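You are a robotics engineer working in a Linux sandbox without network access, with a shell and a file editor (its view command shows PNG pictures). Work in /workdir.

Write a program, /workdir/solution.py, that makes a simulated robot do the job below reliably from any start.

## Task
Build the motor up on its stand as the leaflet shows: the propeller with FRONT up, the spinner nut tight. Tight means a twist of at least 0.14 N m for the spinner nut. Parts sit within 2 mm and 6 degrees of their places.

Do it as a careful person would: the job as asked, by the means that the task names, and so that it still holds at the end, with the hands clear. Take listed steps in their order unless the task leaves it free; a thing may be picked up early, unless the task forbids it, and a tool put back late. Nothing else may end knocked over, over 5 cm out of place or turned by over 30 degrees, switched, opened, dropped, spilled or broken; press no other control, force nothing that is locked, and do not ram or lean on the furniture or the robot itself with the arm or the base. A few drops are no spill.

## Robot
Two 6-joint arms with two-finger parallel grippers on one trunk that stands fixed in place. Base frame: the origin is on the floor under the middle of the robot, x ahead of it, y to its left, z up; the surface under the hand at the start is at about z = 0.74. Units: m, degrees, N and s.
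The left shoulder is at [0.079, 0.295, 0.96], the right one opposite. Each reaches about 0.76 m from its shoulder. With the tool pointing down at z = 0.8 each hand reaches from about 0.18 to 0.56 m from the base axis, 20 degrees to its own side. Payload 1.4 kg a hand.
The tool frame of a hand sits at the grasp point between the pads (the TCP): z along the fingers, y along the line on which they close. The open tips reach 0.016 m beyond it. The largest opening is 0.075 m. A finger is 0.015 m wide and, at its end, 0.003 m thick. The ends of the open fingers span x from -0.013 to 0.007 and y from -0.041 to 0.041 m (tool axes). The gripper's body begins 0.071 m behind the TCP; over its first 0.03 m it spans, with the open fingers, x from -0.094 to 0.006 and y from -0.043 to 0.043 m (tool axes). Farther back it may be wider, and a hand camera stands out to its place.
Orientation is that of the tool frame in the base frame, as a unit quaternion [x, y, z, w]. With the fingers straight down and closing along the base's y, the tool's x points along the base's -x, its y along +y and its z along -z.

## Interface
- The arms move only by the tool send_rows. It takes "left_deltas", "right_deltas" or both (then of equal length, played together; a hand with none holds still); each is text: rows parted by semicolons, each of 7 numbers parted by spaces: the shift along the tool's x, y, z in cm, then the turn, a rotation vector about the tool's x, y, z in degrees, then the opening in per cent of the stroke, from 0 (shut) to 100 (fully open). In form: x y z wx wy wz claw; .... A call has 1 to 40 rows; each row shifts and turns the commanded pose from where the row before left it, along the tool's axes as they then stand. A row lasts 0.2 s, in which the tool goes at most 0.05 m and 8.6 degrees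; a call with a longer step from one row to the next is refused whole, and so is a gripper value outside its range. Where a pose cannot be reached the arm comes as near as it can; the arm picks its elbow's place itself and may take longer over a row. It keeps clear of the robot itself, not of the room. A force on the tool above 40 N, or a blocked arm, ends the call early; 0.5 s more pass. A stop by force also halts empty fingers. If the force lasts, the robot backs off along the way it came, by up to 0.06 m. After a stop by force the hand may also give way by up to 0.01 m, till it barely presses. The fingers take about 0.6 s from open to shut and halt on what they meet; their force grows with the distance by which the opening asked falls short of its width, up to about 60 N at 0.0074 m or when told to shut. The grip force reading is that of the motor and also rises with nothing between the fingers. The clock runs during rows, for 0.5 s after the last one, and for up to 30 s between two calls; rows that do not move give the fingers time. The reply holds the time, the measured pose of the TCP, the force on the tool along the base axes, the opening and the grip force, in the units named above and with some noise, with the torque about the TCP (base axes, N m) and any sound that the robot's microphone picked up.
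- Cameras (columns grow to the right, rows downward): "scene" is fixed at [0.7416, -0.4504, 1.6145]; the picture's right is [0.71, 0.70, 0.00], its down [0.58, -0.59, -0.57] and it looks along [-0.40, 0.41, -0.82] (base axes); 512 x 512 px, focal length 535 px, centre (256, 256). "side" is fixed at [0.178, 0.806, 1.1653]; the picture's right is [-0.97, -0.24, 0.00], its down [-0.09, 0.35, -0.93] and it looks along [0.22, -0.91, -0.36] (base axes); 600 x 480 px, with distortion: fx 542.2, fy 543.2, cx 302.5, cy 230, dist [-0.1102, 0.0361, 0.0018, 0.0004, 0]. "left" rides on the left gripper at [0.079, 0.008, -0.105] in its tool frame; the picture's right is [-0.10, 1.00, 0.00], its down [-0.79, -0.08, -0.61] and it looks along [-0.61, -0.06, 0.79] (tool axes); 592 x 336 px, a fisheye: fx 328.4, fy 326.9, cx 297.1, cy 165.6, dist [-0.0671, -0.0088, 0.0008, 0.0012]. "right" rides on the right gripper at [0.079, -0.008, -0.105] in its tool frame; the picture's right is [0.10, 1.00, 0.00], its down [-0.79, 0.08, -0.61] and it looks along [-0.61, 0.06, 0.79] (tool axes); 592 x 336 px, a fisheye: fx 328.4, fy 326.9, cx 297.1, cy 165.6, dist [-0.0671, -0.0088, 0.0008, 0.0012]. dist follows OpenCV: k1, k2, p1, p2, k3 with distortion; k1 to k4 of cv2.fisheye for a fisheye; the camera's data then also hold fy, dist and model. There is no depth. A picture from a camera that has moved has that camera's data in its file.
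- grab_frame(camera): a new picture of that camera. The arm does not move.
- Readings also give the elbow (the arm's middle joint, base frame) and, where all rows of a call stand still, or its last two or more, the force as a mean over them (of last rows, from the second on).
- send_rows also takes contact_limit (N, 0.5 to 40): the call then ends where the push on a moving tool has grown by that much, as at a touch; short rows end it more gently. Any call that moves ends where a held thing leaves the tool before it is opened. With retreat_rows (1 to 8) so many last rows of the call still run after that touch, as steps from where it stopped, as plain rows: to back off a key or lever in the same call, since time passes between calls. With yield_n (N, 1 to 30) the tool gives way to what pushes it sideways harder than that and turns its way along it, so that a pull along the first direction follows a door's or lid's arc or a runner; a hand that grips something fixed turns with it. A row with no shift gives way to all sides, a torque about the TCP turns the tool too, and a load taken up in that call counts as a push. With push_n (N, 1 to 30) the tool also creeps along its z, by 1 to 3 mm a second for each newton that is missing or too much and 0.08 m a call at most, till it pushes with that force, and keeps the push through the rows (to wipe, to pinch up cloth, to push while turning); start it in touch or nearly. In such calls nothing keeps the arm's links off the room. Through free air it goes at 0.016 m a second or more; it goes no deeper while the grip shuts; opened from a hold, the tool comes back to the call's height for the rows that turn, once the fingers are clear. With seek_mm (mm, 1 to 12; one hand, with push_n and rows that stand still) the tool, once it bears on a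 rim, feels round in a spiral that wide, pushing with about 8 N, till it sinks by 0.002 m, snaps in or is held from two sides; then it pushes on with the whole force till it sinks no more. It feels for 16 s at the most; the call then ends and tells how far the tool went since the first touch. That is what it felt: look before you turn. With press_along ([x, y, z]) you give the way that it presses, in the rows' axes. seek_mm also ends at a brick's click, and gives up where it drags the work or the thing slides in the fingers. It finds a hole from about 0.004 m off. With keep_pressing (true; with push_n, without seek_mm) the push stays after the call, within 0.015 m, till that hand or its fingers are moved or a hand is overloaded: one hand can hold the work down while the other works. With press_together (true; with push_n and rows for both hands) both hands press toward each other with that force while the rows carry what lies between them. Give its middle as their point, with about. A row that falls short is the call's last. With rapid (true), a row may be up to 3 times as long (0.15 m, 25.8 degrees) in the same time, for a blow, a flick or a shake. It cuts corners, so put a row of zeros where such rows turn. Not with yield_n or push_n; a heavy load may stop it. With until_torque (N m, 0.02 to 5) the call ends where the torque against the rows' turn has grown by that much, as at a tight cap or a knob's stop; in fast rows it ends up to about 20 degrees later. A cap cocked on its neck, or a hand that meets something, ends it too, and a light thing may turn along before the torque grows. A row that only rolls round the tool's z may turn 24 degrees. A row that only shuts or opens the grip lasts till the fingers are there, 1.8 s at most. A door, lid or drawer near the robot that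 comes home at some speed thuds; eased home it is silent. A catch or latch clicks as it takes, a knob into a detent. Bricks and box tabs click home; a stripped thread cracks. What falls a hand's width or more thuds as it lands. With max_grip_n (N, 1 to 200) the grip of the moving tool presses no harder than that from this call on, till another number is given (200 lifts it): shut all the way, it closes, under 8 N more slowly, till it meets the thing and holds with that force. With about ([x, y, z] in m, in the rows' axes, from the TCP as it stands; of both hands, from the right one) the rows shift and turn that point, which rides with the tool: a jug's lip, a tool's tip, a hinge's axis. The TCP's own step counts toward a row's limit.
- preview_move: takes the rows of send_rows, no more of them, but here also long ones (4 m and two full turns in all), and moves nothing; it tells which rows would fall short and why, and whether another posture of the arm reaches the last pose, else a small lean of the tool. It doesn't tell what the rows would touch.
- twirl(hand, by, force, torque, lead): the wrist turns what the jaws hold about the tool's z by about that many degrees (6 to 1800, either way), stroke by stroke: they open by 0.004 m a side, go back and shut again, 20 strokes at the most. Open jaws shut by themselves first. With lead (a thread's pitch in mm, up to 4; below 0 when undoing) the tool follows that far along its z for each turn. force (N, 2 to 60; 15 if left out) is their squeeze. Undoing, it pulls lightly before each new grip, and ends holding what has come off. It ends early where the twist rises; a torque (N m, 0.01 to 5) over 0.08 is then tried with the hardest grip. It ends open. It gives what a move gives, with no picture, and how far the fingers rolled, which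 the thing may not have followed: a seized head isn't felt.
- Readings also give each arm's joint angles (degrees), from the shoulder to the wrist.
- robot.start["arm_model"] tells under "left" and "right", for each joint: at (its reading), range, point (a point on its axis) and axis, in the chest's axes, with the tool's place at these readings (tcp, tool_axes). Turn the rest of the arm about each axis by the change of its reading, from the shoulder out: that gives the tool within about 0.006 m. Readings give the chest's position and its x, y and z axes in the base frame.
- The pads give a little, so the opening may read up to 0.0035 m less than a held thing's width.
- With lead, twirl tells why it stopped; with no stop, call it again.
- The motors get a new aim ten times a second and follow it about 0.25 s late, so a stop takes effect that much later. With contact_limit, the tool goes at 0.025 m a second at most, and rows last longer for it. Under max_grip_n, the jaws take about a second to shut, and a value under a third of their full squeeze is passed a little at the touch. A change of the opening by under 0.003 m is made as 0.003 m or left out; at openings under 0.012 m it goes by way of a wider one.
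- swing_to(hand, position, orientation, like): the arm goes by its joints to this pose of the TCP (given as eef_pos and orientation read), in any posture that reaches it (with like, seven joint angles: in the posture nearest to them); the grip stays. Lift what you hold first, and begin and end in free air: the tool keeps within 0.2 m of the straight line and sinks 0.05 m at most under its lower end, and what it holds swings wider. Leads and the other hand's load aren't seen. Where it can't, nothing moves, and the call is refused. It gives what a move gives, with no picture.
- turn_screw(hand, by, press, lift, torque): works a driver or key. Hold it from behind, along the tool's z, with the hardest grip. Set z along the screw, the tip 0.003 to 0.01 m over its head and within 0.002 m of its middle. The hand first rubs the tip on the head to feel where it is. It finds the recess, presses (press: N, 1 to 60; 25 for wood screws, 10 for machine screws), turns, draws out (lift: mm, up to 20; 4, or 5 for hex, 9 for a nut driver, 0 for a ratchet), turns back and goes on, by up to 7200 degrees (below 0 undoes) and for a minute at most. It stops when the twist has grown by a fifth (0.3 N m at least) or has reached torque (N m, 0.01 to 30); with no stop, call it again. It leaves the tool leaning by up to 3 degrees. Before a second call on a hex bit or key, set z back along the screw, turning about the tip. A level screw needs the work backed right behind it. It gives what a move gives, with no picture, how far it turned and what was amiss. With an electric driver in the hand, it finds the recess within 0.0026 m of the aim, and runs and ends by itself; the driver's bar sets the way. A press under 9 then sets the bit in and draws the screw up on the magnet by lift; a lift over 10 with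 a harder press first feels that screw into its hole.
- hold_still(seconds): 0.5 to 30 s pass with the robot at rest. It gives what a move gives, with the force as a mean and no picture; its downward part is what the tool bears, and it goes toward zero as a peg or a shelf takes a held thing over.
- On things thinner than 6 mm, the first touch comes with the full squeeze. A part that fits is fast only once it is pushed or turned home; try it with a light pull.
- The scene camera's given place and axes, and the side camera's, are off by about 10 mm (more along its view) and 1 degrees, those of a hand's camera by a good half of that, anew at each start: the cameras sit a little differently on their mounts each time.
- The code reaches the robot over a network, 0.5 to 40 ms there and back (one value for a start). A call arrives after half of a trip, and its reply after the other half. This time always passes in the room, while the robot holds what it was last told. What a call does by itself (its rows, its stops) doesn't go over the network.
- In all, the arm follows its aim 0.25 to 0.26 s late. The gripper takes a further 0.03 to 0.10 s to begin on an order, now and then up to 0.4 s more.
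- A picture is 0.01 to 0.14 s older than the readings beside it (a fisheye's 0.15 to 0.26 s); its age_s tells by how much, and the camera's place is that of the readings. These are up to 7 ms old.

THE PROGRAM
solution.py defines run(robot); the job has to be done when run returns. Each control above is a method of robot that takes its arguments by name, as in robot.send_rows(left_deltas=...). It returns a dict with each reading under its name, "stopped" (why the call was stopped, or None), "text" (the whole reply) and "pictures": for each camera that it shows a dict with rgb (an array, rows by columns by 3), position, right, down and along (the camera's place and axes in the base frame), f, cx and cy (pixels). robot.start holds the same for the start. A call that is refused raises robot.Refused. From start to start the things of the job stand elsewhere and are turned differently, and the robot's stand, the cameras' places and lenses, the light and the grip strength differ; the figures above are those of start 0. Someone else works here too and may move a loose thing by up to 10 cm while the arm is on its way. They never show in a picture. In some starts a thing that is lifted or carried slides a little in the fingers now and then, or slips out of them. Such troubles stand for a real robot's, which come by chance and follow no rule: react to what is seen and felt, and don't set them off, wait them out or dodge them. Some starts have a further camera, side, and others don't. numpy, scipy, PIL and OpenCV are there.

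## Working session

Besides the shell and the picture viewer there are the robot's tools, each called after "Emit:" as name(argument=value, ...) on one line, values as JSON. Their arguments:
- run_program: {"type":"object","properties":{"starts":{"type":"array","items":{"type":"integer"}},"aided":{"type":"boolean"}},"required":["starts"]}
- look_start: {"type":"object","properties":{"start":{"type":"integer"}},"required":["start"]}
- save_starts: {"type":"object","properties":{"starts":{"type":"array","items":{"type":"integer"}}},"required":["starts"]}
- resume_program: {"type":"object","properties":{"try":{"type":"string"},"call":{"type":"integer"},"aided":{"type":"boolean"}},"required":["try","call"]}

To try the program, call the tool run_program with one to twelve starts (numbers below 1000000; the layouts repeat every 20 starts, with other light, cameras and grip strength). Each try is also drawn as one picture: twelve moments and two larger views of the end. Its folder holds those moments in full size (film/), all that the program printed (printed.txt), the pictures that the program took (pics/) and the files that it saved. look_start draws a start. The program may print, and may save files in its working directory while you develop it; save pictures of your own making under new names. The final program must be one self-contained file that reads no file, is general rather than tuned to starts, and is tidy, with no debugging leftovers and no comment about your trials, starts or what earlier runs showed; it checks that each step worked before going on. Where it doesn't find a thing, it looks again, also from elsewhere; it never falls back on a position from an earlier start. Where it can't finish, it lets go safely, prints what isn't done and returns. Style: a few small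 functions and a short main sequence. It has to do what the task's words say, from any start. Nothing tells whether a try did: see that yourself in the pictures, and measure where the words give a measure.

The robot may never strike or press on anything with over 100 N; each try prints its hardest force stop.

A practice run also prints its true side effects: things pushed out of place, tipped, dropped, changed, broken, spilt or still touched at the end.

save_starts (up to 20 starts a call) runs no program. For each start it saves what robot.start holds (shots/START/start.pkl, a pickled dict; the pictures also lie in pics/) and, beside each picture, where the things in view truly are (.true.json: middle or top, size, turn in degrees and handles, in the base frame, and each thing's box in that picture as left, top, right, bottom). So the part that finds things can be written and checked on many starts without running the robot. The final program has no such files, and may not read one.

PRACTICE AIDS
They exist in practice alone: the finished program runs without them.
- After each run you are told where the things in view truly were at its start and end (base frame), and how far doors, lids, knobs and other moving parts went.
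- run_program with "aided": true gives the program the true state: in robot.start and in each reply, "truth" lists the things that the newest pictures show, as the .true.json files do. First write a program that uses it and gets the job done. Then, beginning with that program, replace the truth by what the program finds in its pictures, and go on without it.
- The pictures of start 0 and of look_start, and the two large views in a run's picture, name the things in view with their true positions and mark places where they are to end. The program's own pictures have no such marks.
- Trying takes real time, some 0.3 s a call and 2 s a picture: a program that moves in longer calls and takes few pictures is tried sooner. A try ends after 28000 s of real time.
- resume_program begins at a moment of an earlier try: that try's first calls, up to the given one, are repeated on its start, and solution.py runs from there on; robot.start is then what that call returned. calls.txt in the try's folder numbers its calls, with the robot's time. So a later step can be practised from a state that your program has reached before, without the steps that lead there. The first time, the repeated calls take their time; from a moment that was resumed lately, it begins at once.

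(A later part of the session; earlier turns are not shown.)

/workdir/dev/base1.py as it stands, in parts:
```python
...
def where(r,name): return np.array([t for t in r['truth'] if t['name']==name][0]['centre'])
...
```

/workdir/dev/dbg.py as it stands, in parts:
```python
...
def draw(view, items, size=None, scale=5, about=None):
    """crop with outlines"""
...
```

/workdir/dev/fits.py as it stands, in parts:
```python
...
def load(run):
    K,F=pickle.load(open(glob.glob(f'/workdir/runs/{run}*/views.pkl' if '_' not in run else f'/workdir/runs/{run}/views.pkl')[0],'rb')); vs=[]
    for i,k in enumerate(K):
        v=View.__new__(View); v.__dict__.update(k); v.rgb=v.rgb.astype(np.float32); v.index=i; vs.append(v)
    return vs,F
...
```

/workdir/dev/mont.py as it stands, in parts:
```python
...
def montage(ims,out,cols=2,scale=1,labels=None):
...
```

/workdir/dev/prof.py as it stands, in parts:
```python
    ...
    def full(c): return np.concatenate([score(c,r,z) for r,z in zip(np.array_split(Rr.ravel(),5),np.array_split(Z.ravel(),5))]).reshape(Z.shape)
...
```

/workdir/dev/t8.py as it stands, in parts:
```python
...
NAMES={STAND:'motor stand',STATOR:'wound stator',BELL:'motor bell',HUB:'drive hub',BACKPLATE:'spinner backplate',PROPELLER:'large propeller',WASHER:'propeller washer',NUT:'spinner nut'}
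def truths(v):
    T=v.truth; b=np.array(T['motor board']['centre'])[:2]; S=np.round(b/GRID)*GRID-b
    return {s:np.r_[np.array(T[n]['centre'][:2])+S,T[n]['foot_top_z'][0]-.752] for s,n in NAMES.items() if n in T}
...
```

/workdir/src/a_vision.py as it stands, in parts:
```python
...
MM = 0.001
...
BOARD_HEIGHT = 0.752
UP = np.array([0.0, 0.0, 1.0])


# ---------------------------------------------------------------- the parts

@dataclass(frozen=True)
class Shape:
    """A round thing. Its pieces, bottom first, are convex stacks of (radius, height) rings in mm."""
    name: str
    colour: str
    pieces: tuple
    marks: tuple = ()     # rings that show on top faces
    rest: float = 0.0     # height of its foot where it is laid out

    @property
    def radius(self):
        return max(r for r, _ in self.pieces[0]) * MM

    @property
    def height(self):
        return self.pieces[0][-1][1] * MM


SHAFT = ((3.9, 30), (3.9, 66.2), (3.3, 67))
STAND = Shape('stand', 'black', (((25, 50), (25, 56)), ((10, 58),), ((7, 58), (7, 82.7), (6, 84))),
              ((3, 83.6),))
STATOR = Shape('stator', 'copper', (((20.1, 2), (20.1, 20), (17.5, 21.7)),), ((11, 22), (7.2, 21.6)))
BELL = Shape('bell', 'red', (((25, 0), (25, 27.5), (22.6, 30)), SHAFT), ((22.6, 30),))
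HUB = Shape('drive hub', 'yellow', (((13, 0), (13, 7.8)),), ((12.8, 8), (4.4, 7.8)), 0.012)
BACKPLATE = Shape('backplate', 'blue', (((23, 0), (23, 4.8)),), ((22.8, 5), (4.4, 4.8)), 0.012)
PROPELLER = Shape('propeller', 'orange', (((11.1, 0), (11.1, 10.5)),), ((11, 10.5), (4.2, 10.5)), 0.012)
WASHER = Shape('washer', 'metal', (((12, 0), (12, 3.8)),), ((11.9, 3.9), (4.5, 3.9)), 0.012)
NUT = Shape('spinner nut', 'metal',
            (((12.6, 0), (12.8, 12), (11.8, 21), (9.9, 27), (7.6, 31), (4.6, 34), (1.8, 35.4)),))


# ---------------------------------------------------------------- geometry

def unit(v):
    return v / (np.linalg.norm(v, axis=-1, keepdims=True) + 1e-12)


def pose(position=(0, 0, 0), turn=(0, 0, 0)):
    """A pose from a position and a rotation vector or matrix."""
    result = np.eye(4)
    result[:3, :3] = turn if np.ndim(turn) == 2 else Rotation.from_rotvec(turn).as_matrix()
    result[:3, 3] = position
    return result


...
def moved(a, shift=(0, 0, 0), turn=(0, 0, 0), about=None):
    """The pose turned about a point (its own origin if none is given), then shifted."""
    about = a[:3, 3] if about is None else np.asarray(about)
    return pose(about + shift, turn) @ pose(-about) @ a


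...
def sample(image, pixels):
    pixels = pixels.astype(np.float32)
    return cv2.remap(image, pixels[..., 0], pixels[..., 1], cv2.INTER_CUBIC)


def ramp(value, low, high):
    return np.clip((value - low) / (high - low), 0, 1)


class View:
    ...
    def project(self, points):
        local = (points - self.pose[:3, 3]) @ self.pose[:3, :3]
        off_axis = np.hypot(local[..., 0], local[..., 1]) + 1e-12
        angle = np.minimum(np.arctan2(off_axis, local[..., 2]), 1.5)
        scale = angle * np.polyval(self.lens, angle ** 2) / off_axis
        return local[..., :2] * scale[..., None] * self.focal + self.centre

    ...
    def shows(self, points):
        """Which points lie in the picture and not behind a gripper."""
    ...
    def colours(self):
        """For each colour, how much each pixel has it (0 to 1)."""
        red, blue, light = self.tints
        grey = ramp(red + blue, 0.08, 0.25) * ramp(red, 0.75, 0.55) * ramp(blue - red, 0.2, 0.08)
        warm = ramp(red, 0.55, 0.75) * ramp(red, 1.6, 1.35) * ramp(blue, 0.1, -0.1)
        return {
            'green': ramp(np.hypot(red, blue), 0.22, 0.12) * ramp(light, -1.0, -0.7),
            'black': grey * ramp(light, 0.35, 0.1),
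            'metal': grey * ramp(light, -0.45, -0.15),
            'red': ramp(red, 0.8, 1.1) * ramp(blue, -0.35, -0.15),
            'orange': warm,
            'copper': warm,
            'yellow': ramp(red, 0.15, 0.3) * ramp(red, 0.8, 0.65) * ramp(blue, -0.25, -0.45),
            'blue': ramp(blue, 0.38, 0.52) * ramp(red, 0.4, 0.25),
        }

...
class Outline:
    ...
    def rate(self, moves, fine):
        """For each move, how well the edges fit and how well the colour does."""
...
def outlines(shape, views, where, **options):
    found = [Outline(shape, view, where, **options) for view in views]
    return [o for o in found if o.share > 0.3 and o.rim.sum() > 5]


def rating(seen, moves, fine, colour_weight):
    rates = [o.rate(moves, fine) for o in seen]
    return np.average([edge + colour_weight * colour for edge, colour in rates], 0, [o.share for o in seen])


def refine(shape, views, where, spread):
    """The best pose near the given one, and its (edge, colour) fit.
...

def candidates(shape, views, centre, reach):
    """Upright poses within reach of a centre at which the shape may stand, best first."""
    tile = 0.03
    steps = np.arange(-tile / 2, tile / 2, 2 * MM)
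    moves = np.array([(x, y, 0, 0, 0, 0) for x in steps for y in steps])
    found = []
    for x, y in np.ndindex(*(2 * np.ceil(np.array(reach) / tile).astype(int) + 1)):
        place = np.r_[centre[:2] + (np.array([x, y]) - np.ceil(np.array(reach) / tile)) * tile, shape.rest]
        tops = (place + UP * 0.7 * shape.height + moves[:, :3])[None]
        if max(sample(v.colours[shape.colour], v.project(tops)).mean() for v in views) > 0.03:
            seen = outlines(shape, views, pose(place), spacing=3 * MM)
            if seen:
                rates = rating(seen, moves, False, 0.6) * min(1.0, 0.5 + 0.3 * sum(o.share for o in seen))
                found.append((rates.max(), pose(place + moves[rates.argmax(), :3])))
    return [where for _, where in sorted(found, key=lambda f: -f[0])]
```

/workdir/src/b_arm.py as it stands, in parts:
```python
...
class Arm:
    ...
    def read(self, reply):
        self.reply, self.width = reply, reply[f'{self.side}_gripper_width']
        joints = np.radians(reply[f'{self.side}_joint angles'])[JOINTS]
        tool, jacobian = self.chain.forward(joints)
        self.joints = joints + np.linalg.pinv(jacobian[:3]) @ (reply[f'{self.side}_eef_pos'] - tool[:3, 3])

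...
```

View /workdir/view/a.png

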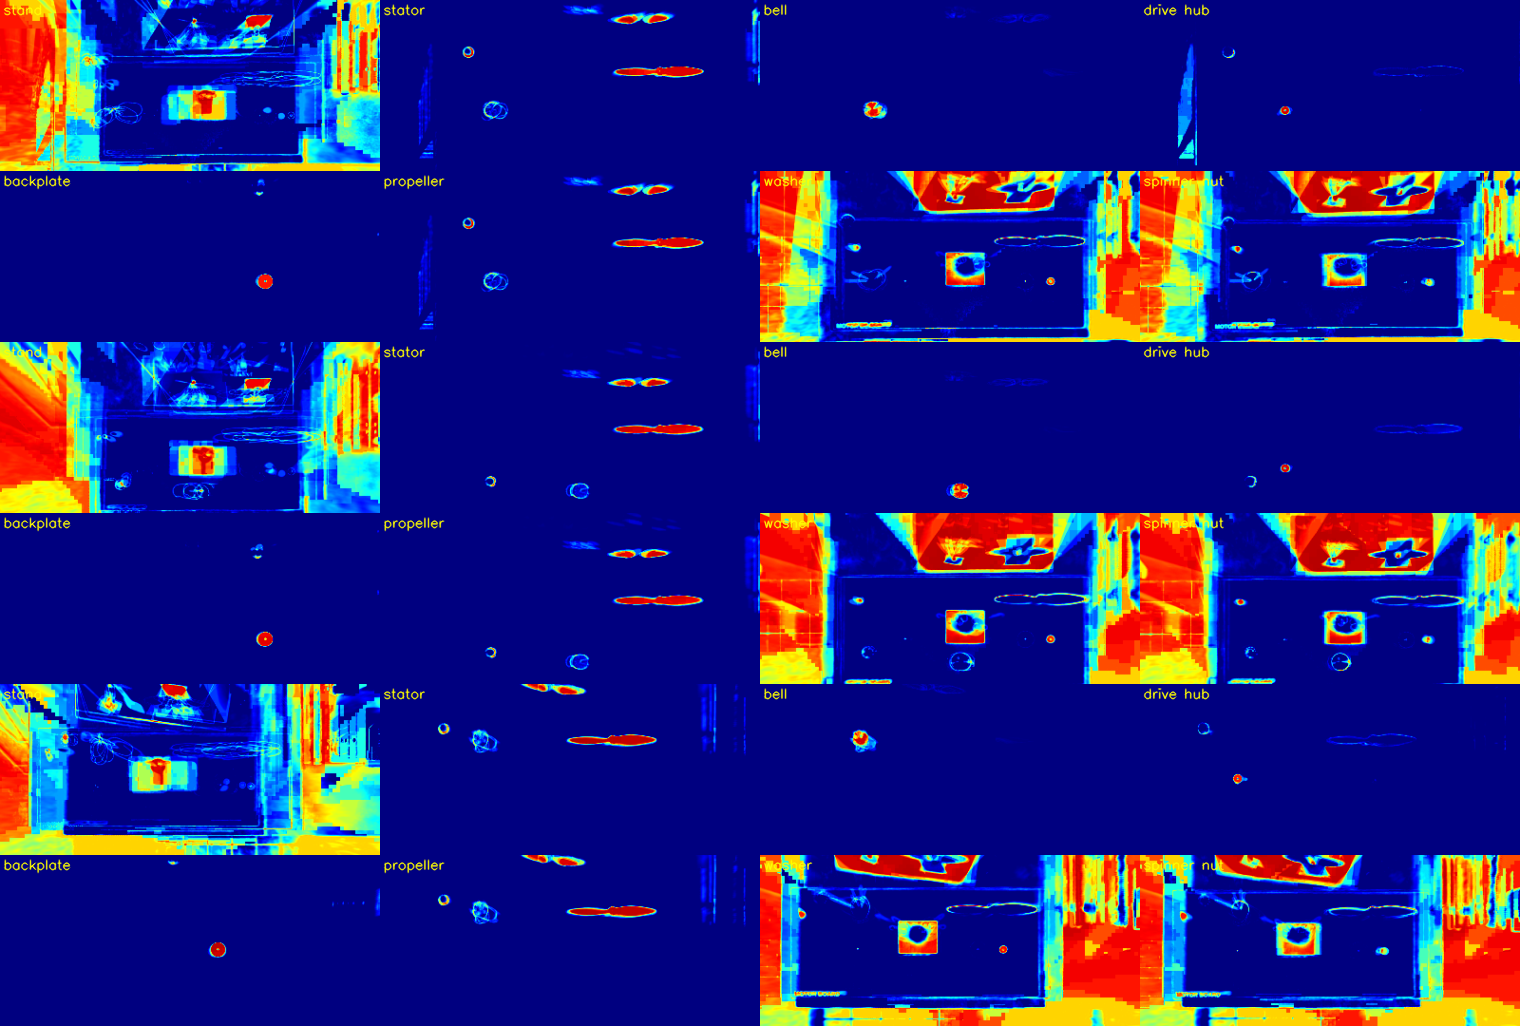

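```bash
cd /workdir && python3 - <<'E'
s=open('src/a_vision.py').read()
s=s[:s.index('def candidates(')]+'''def footprints(shape):
    """Filters for a plan of the bench that answer to a patch of the shape's size, one for each way it may lie."""
    along = BLADE if shape is PROPELLER else shape.radius
    x, y = np.mgrid[-1:1:101j, -1:1:101j] * 50 * PLAN_STEP
    for angle in np.radians(range(0, 180, 4 if shape is PROPELLER else 180)):
        u, v = x * np.cos(angle) + y * np.sin(angle), y * np.cos(angle) - x * np.sin(angle)
        inside, near = (np.hypot(u / (along + more), v / (shape.radius + more)) < 1 for more in (-MM, 0.015))
        yield inside / inside.sum() - (near ^ inside) / (near ^ inside).sum()


def candidates(shape, views, count=4):
    """The places on the bench where the views agree best on a patch of the shape's colour and size."""
    plan = np.dstack([*PLAN, np.full(PLAN.shape[1:], shape.rest + 0.8 * shape.height)])
    votes, voters = 0, 0.5
    for view in views:
        coarse = plan[2::4, 2::4]
        seen = view.shows(coarse.reshape(-1, 3)).reshape(coarse.shape[:2])
        seen = cv2.resize(seen.astype(float), plan.shape[1::-1]) > 0.99
        votes, voters = votes + sample(view.colours[shape.colour], view.project(plan)) * seen, voters + seen
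    answer = np.max([cv2.filter2D(votes / voters, -1, kernel) for kernel in footprints(shape)], axis=0)
    peaks = answer == ndimage.maximum_filter(answer, 13)
    return [pose([x, y, shape.rest]) for x, y, _ in plan[peaks][np.argsort(-answer[peaks])[:count]]]


def blade_yaw(views, where):
    """The direction of the propeller's blades in degrees, from 0 to 180."""
    angles = np.radians(np.arange(360))
    spokes = np.column_stack([np.cos(angles), np.sin(angles), 0 * angles])[:, None]
    points = where[:3, 3] + UP * PROPELLER.height / 2 + spokes * np.linspace(0.025, 0.95 * BLADE, 12)[:, None]
    votes = sum((sample(view.colours['orange'], view.project(points))
                 * view.shows(points.reshape(-1, 3)).reshape(360, -1)).sum(1) for view in views)
    return ndimage.gaussian_filter1d(votes[:180] + votes[180:], 6, mode='wrap').argmax()
'''
s=s.replace("UP = np.array([0.0, 0.0, 1.0])\n","""UP = np.array([0.0, 0.0, 1.0])
PLAN_STEP = 0.003
PLAN = np.mgrid[0.18:0.72:PLAN_STEP, -0.6:0.6:PLAN_STEP]    # the part of the bench within the arms' reach
""").replace("SHAFT = (","BLADE = 0.14\nSHAFT = (")
open('src/a_vision.py','w').write(s)
E
cat > dev/t9.py <<'E'
from t8 import *
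np.set_printoptions(precision=2)
for r in sys.argv[1:]:
    vs,_=load(r); tr=truths(vs[-1]); vs=vs[2:]; print(r)
    for sh in NAMES:
        t=time.time(); c=candidates(sh,vs); t1=time.time()-t; out=[]
        for w in c:
            w2,f=refine(sh,vs,w,(4,0,0)); e=np.linalg.norm((w2[:3,3]-tr[sh])[:2])*1e3
            out.append(('*%.1f/%.1f'%(np.linalg.norm((w[:3,3]-tr[sh])[:2])*1e3,e) if e<15 else '')+str(f))
        print('  ',sh.name[:6],*out,'%.1f %.1f'%(t1,time.time()-t-t1),blade_yaw(vs,c[0]) if sh is PROPELLER else '')
E
cd dev; export OMP_NUM_THREADS=1; (python3 t9.py 018_start3 018_start5 018_start0 > /tmp/a &  python3 t9.py 018_start11 018_start7 018_start1 > /tmp/b; wait); cat /tmp/a /tmp/b
```

```text
018_start3
   stand [0.07 0.52] [0.25 0.69] [0.14 0.56] [0.17 0.69] 0.4 1.9 
   stator [0.06 0.29] [0.05 0.47] [0.08 0.36] [0.09 0.32] 0.4 3.7 
   bell *1.0/0.3[0.78 0.8 ] [0.18 0.01] [0.07 0.01] [0.05 0.02] 0.3 5.3 
   drive  *2.2/0.4[0.78 0.96] [0.28 0.03] [0.09 0.01] [0.12 0.02] 0.4 2.7 
   backpl *1.0/0.2[0.84 1.  ] [0.   0.12] [0.16 0.06] [0.11 0.04] 0.3 3.5 
   propel *4.2/0.5[0.48 0.62] [0.12 0.29] [0.06 0.05] [0.15 0.07] 0.5 1.9 90
   washer *1.4/0.6[0.65 0.85] [0.21 0.43] [0.18 0.12] [0.28 0.49] 0.3 1.1 
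   spinne [ 0.13 -0.05] *2.2/0.3[0.53 0.35] [0.23 0.23] [0.11 0.39] 0.3 1.2 
018_start5
   stand [0.01 0.46] [0.07 0.48] [0.09 0.64] [0.11 0.67] 0.3 3.0 
   stator [0.09 0.41] [0.08 0.26] [0.07 0.32] [0.07 0.27] 0.3 3.0 
   bell *1.4/0.2[0.83 0.82] [0.16 0.01] [0.07 0.  ] [0.01 0.01] 0.3 5.7 
   drive  *1.4/0.3[0.77 0.96] [0.33 0.17] [0.27 0.01] [0.09 0.01] 0.3 1.9 
   backpl *1.0/0.3[0.85 1.  ] [0.01 0.15] [0.13 0.06] [0.24 0.01] 0.4 3.4 
   propel *1.0/0.6[0.47 0.61] [0.12 0.27] [0.13 0.09] [0.1 0.1] 0.5 1.5 90
   washer *1.4/0.2[0.59 0.84] [0.21 0.39] [0.25 0.4 ] [-0.01  0.36] 0.3 2.6 
   spinne [0.11 0.11] *1.0/0.5[0.58 0.4 ] [0.27 0.39] [0.13 0.32] 0.3 1.5 
018_start0
   stand [0.04 0.5 ] [0.24 0.7 ] [0.07 0.43] [0.14 0.63] 0.3 2.4 
   stator [0.06 0.46] [0.07 0.19] [0.08 0.37] [0.07 0.35] 0.3 3.1 
   bell *1.4/0.3[0.79 0.74] [0.16 0.01] [0.06 0.01] [0.06 0.  ] 0.3 6.5 
   drive  *1.4/0.2[0.81 0.96] [0.18 0.13] [0.15 0.04] [ 0.18 -0.01] 0.3 2.2 
   backpl *1.0/0.3[0.84 1.  ] [0.03 0.11] [ 0.22 -0.  ] [0.24 0.01] 0.3 4.0 
   propel *1.0/0.5[0.48 0.63] [0.04 0.36] [0.11 0.13] [0.13 0.09] 0.5 1.6 90
   washer *1.4/0.1[0.68 0.89] [0.23 0.44] [0.17 0.47] [0.2  0.38] 0.3 2.1 
   spinne [ 0.14 -0.02] *1.0/0.7[0.61 0.42] [0.2  0.39] [0.21 0.27] 0.3 1.7 
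018_start11
   stand [0.02 0.52] [0.05 0.38] [0.08 0.51] [0.06 0.39] 0.4 3.3 
   stator [0.08 0.24] [0.09 0.33] [0.07 0.47] [0.04 0.28] 0.3 4.9 
   bell *2.2/0.1[0.74 0.75] [0.1  0.01] [ 0.11 -0.  ] [0.1  0.01] 0.3 6.2 
   drive  *1.0/0.3[0.73 0.91] [0.34 0.11] [0.18 0.03] [0.04 0.02] 0.3 2.7 
   backpl *0.0/0.2[0.83 1.  ] [0.24 0.07] [0.33 0.32] [0.12 0.  ] 0.3 3.7 
   propel *2.0/0.3[0.43 0.6 ] [0.15 0.28] [0.2  0.02] [0.06 0.06] 0.5 2.4 90
   washer *1.0/0.7[0.69 0.85] [0.17 0.54] [0.1  0.35] [0.18 0.36] 0.3 2.1 
   spinne [ 0.14 -0.08] [0.37 0.49] [0.15 0.29] [0.2  0.31] 0.3 1.8 
018_start7
   stand [0.04 0.54] [0.09 0.46] [0.07 0.62] [0.05 0.7 ] 0.4 3.2 
   stator [0.1  0.21] [0.14 0.25] [0.06 0.44] [0.08 0.34] 0.3 3.7 
   bell *1.4/0.4[0.79 0.65] [0.14 0.01] [0.1 0. ] [0.07 0.01] 0.3 6.6 
   drive  *1.0/0.1[0.81 0.98] [0.19 0.05] [0.26 0.02] [0.24 0.04] 0.3 2.9 
   backpl *1.4/0.0[0.81 1.  ] [0.06 0.08] [0.09 0.04] [ 0.05 -0.  ] 0.3 4.2 
   propel *2.2/0.6[0.43 0.62] [0.14 0.27] [0.09 0.  ] [0.05 0.  ] 0.4 2.4 91
   washer *2.2/0.3[0.63 0.8 ] [0.15 0.45] [0.2  0.44] [0.2  0.43] 0.3 1.5 
   spinne *3.0/0.4[0.57 0.41] [0.07 0.05] [0.15 0.38] [0.21 0.38] 0.3 1.7 
018_start1
   stand [0.11 0.53] [0.06 0.49] [0. 0.] [0.03 0.63] 0.4 3.7 
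   stator [0.11 0.26] [0.04 0.33] [0.05 0.43] [0.05 0.33] 0.4 4.9 
   bell *1.0/0.0[0.68 0.74] [0.1  0.02] [0.06 0.01] [0.12 0.01] 0.3 6.5 
   drive  *1.0/0.3[0.77 0.98] [0.25 0.04] [ 0.25 -0.01] [0.12 0.03] 0.3 2.6 
   backpl *0.0/0.2[0.8 1. ] [0.06 0.04] [0.29 0.05] [0.24 0.01] 0.2 3.3 
   propel *2.0/0.4[0.44 0.61] [0.09 0.24] [0.04 0.02] [0.11 0.07] 0.4 1.8 91
   washer *1.0/0.6[0.61 0.9 ] [0.09 0.4 ] [0.19 0.39] [0.18 0.36] 0.2 2.6 
   spinne *1.4/0.4[0.56 0.37] [ 0.13 -0.08] [0.19 0.25] [0.25 0.2 ] 0.3 2.3 
```

```bash
cd /workdir && python3 - <<'E'
s=open('src/a_vision.py').read()
a=s.index('@dataclass(frozen=True)'); b=s.index('# ---------------------------------------------------------------- geometry')
s=s[:a]+'''@dataclass(frozen=True)
class Shape:
    """A round thing, in mm above its foot."""
    name: str
    colour: str
    patch: tuple          # half length, half width and height of the patch of its colour
    pieces: tuple         # bottom first, each a convex stack of (radius, height) rings
    marks: tuple = ()     # rings that show on top faces
    rest: float = 0.0     # height of its foot where it is laid out (m)

    @property
    def radius(self):
        return max(r for r, _ in self.pieces[0]) * MM

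    @property
    def height(self):
        return self.pieces[0][-1][1] * MM

    @property
    def top(self):
        return self.pieces[-1][-1][1] * MM


BLADE, PEG = 0.14, 0.012
STAND = Shape('stand', 'grey', (55, 55, 8),
              (((25, 50), (25, 56)), ((10, 58),), ((7, 58), (7, 82.7), (6, 84))), ((3, 83.6),))
STATOR = Shape('stator', 'copper', (19, 19, 21),
               (((20.1, 2), (20.1, 20), (17.5, 21.7)),), ((11, 22), (7.2, 21.6)))
BELL = Shape('bell', 'red', (24, 24, 24),
             (((25, 0), (25, 27.5), (22.6, 30)), ((3.9, 30), (3.9, 66.2), (3.3, 67))), ((22.6, 30),))
HUB = Shape('drive hub', 'yellow', (12, 12, 7), (((13, 0), (13, 7.8)),), ((12.8, 8), (4.4, 7.8)), PEG)
BACKPLATE = Shape('backplate', 'blue', (22, 22, 4), (((23, 0), (23, 4.8)),), ((22.8, 5), (4.4, 4.8)), PEG)
PROPELLER = Shape('propeller', 'orange', (140, 11, 6), (((11.1, 0), (11.1, 10.5)),), ((11, 10.5), (4.2, 10.5)), PEG)
WASHER = Shape('washer', 'metal', (11, 11, 3), (((12, 0), (12, 3.8)),), ((11.9, 3.9), (4.5, 3.9)), PEG)
NUT = Shape('spinner nut', 'metal', (9, 9, 27),
            (((12.6, 0), (12.8, 12), (11.8, 21), (9.9, 27), (7.6, 31), (4.6, 34), (1.8, 35.4)),))


'''+s[b:]
s=s.replace("            'black': grey * ramp(light, 0.35, 0.1),\n","            'grey': grey,\n")
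a=s.index('def footprints('); b=s.index('def blade_yaw')
s=s[:a]+'''def footprints(shape):
    """Filters for a plan of the bench that answer to the shape's patch, one for each way that it may lie."""
    length, width, _ = shape.patch
    x, y = np.mgrid[-55:56, -55:56] * PLAN_STEP / MM
    for angle in np.radians(range(0, 180, 4 if length > width else 180)):
        u, v = x * np.cos(angle) + y * np.sin(angle), y * np.cos(angle) - x * np.sin(angle)
        inside, gap, near = (np.hypot(u / (length + more), v / (width + more)) < 1 for more in (0, 9, 18))
        yield inside / inside.sum() - 2 * (near ^ gap) / (near ^ gap).sum()


def patches(shape, views, count):
    """The places on the bench where the views agree best on a patch of the shape's colour and size."""
    plan = np.dstack([*PLAN, np.full(PLAN.shape[1:], shape.rest + shape.patch[2] * MM)])
    votes, voters = 0, 0.5
    for view in views:
        coarse = plan[2::4, 2::4]
        seen = view.shows(coarse.reshape(-1, 3)).reshape(coarse.shape[:2])
        seen = cv2.resize(seen.astype(float), plan.shape[1::-1]) > 0.99
        votes, voters = votes + sample(view.colours[shape.colour], view.project(plan)) * seen, voters + seen
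    votes = ndimage.white_tophat(votes / voters, int(3 * shape.patch[0] * MM / PLAN_STEP) + 4)
    answer = np.max([cv2.filter2D(votes, -1, kernel) for kernel in footprints(shape)], axis=0)
    peaks = answer == ndimage.maximum_filter(answer, 15)
    return [pose([x, y, shape.rest]) for x, y, _ in plan[peaks][np.argsort(-answer[peaks])[:count]]]


def candidates(shape, views):
    """Rough poses at which the shape may stand, best first."""
    moves = np.array([(x, y, 0, 0, 0, 0) for x in range(-6, 7, 2) for y in range(-6, 7, 2)]) * MM
    found = []
    for where in patches(shape, views, 20):
        seen = outlines(shape, views, where, spacing=3 * MM)
        if seen:
            rates = rating(seen, moves, False, 0.2) * len(seen) / (len(seen) + 0.5)
            found.append((rates.max(), moved(where, moves[rates.argmax(), :3])))
    return [where for _, where in sorted(found, key=lambda f: -f[0])]


'''+s[b:]
open('src/a_vision.py','w').write(s)
E
cat > dev/t9.py <<'E'
from t8 import *
np.set_printoptions(precision=2)
for r in sys.argv[1:]:
    vs,_=load(r); tr=truths(vs[-1]); vs=vs[2:]; print(r,end=' ')
    for sh in NAMES:
        rank=[i for i,w in enumerate(patches(sh,vs,40)) if np.linalg.norm((w[:3,3]-tr[sh])[:2])<.012]
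        t=time.time(); c=candidates(sh,vs)[:2]; t1=time.time()-t; out=[]
        for w in c:
            w2,f=refine(sh,vs,w,(3,0,0)); e=np.linalg.norm((w2[:3,3]-tr[sh])[:2])*1e3
            out.append(('*%.1f:'%e if e<15 else '')+'%.2f'%f[0])
        print('|',sh.name[:4],rank[:1],*out,end=' ')
    print('%.1f'%t1)
E
cd dev; export OMP_NUM_THREADS=1; (python3 t9.py 018_start{0,1,2,3,4,5} > /tmp/a &  python3 t9.py 018_start{6,7,8,9,10,11} > /tmp/b; wait); cat /tmp/a /tmp/b
```

```text
018_start0 | stan [] 0.13 0.19 | stat [1] *0.1:0.64 0.16 | bell [0] *0.3:0.79 0.16 | driv [0] *0.2:0.82 0.25 | back [0] *0.3:0.84 0.27 | prop [0] *0.5:0.48 0.24 | wash [0] *0.1:0.68 0.23 | spin [1] *0.7:0.61 0.26 0.4
018_start1 | stan [] 0.16 0.07 | stat [1] *0.4:0.63 0.05 | bell [0] *0.0:0.68 0.12 | driv [0] *0.3:0.77 0.25 | back [0] *0.2:0.80 0.25 | prop [0] *0.4:0.44 0.14 | wash [0] *0.6:0.61 0.19 | spin [0] *0.3:0.56 0.29 0.4
018_start2 | stan [] *0.4:0.83 0.12 | stat [2] *0.2:0.64 0.21 | bell [0] *0.3:0.78 0.16 | driv [0] *0.3:0.83 0.29 | back [0] *0.2:0.86 0.24 | prop [0] *0.4:0.51 0.19 | wash [0] *0.3:0.69 0.24 | spin [0] *0.6:0.61 0.20 0.4
018_start3 | stan [] 0.28 0.14 | stat [1] *0.2:0.66 0.15 | bell [0] *0.3:0.78 0.14 | driv [0] *0.4:0.78 0.26 | back [0] *0.3:0.84 0.23 | prop [0] *0.5:0.48 0.26 | wash [0] *0.6:0.65 0.28 | spin [0] *0.3:0.53 0.39 0.4
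018_start4 | stan [] 0.23 *5.5:0.22 | stat [2] *0.3:0.60 0.24 | bell [0] *0.4:0.81 0.23 | driv [0] *0.3:0.77 0.23 | back [0] *0.1:0.89 0.31 | prop [0] *0.5:0.46 0.14 | wash [0] *0.4:0.64 0.20 | spin [1] *0.3:0.58 0.31 0.4
018_start5 | stan [] *0.5:0.71 *5.5:0.27 | stat [7] *0.6:0.64 0.21 | bell [0] *0.2:0.83 0.16 | driv [0] *0.3:0.77 0.33 | back [0] *0.3:0.85 0.29 | prop [0] 0.63 *0.6:0.47 | wash [0] *0.2:0.59 0.25 | spin [1] *0.5:0.58 0.38 0.4
018_start6 | stan [] 0.10 *3.2:0.41 | stat [3] *0.1:0.65 0.16 | bell [0] *0.4:0.81 0.12 | driv [0] *0.0:0.75 0.24 | back [0] *0.0:0.87 0.30 | prop [0] *0.5:0.51 0.16 | wash [0] *0.3:0.63 0.21 | spin [1] *0.4:0.61 0.34 0.4
018_start7 | stan [] *0.5:0.79 *0.5:0.79 | stat [2] *0.2:0.66 0.17 | bell [0] *0.4:0.79 0.14 | driv [0] *0.1:0.81 0.37 | back [0] *0.0:0.81 0.23 | prop [0] *0.6:0.43 0.15 | wash [0] *0.3:0.63 0.21 | spin [1] *0.5:0.57 0.24 0.4
018_start8 | stan [] 0.14 0.09 | stat [1] *0.3:0.68 0.25 | bell [0] *0.4:0.82 0.16 | driv [0] *0.3:0.78 0.21 | back [0] *0.1:0.92 0.29 | prop [0] *0.5:0.52 0.14 | wash [0] *0.4:0.65 0.26 | spin [1] *0.3:0.56 0.37 0.4
018_start9 | stan [] 0.17 *0.5:0.69 | stat [3] *0.2:0.58 0.15 | bell [0] *0.3:0.74 0.12 | driv [0] *0.5:0.78 0.22 | back [0] *0.2:0.81 0.29 | prop [0] *0.4:0.46 0.19 | wash [0] *0.4:0.72 0.48 | spin [0] *0.5:0.54 0.34 0.4
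018_start10 | stan [] *14.7:0.13 *0.4:0.80 | stat [6] *0.3:0.63 0.24 | bell [0] *0.2:0.76 0.14 | driv [0] *0.3:0.75 0.25 | back [0] *0.2:0.87 0.30 | prop [0] *0.3:0.44 0.19 | wash [0] *0.4:0.70 0.27 | spin [1] 0.35 *0.4:0.58 0.4
018_start11 | stan [] 0.24 0.09 | stat [1] *0.4:0.60 0.18 | bell [0] *0.1:0.74 0.14 | driv [0] *0.3:0.73 0.32 | back [0] *0.2:0.83 0.33 | prop [0] *0.3:0.44 0.23 | wash [0] *0.7:0.70 0.24 | spin [9] 0.37 0.48 0.4
```

```bash
cd /workdir/dev && cat > t10.py <<'E'
from t8 import *
np.set_printoptions(precision=2)
ims=[];lab=[]
for r,sh in (('018_start11',NUT),('018_start5',PROPELLER),('018_start9',WASHER),('018_start0',STAND)):
    vs,_=load(r); tr=truths(vs[-1]); vs=vs[2:]; print(r,tr[sh]*1e3)
    if sh is STAND: print([w[:2,3]*1e3 for w in patches(sh,vs,5)])
    for w in [pose(tr[sh])]+candidates(sh,vs)[:2]:
        w,f=refine(sh,vs,w,(3,0,0)); print(w[:3,3]*1e3,f)
        for o in outlines(sh,vs,w)[:4 if sh is NUT else 2]: ims.append(draw(o.view,[(sh,w)])); lab.append(f'{o.view.index} {np.ravel(o.rate(np.zeros((1,6)),True))}')
montage(ims,'/workdir/view/a.png',8,5/8,lab)
E
OMP_NUM_THREADS=1 python3 t10.py
```

```text
018_start11 [524. 461.   0.]
[524.38 460.91   0.  ] [0.56 0.24]
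[ 423.56 -170.31    0.  ] [0.37 0.49]
[277.37 433.64   0.  ] [0.48 0.24]
018_start5 [ 445. -285.   12.]
[ 445.4  -284.54   12.  ] [0.47 0.61]
[320.3  138.25  12.  ] [0.63 0.  ]
[ 445.4  -284.54   12.  ] [0.47 0.61]
018_start9 [ 370. -320.   12.]
[ 370.45 -319.96   12.  ] [0.72 0.95]
[ 370.44 -319.96   12.  ] [0.72 0.95]
[ 695.56 -539.38   12.  ] [0.48 0.37]
018_start0 [360. -50.   0.]
[array([717., 435.]), array([360., -30.]), array([360., -72.]), array([699., 597.]), array([ 576., -258.])]
[360.36 -49.81   0.  ] [0.81 0.69]
[365.6  -35.56   0.  ] [0.13 0.65]
[179.61 323.69   0.  ] [0.19 0.69]
```

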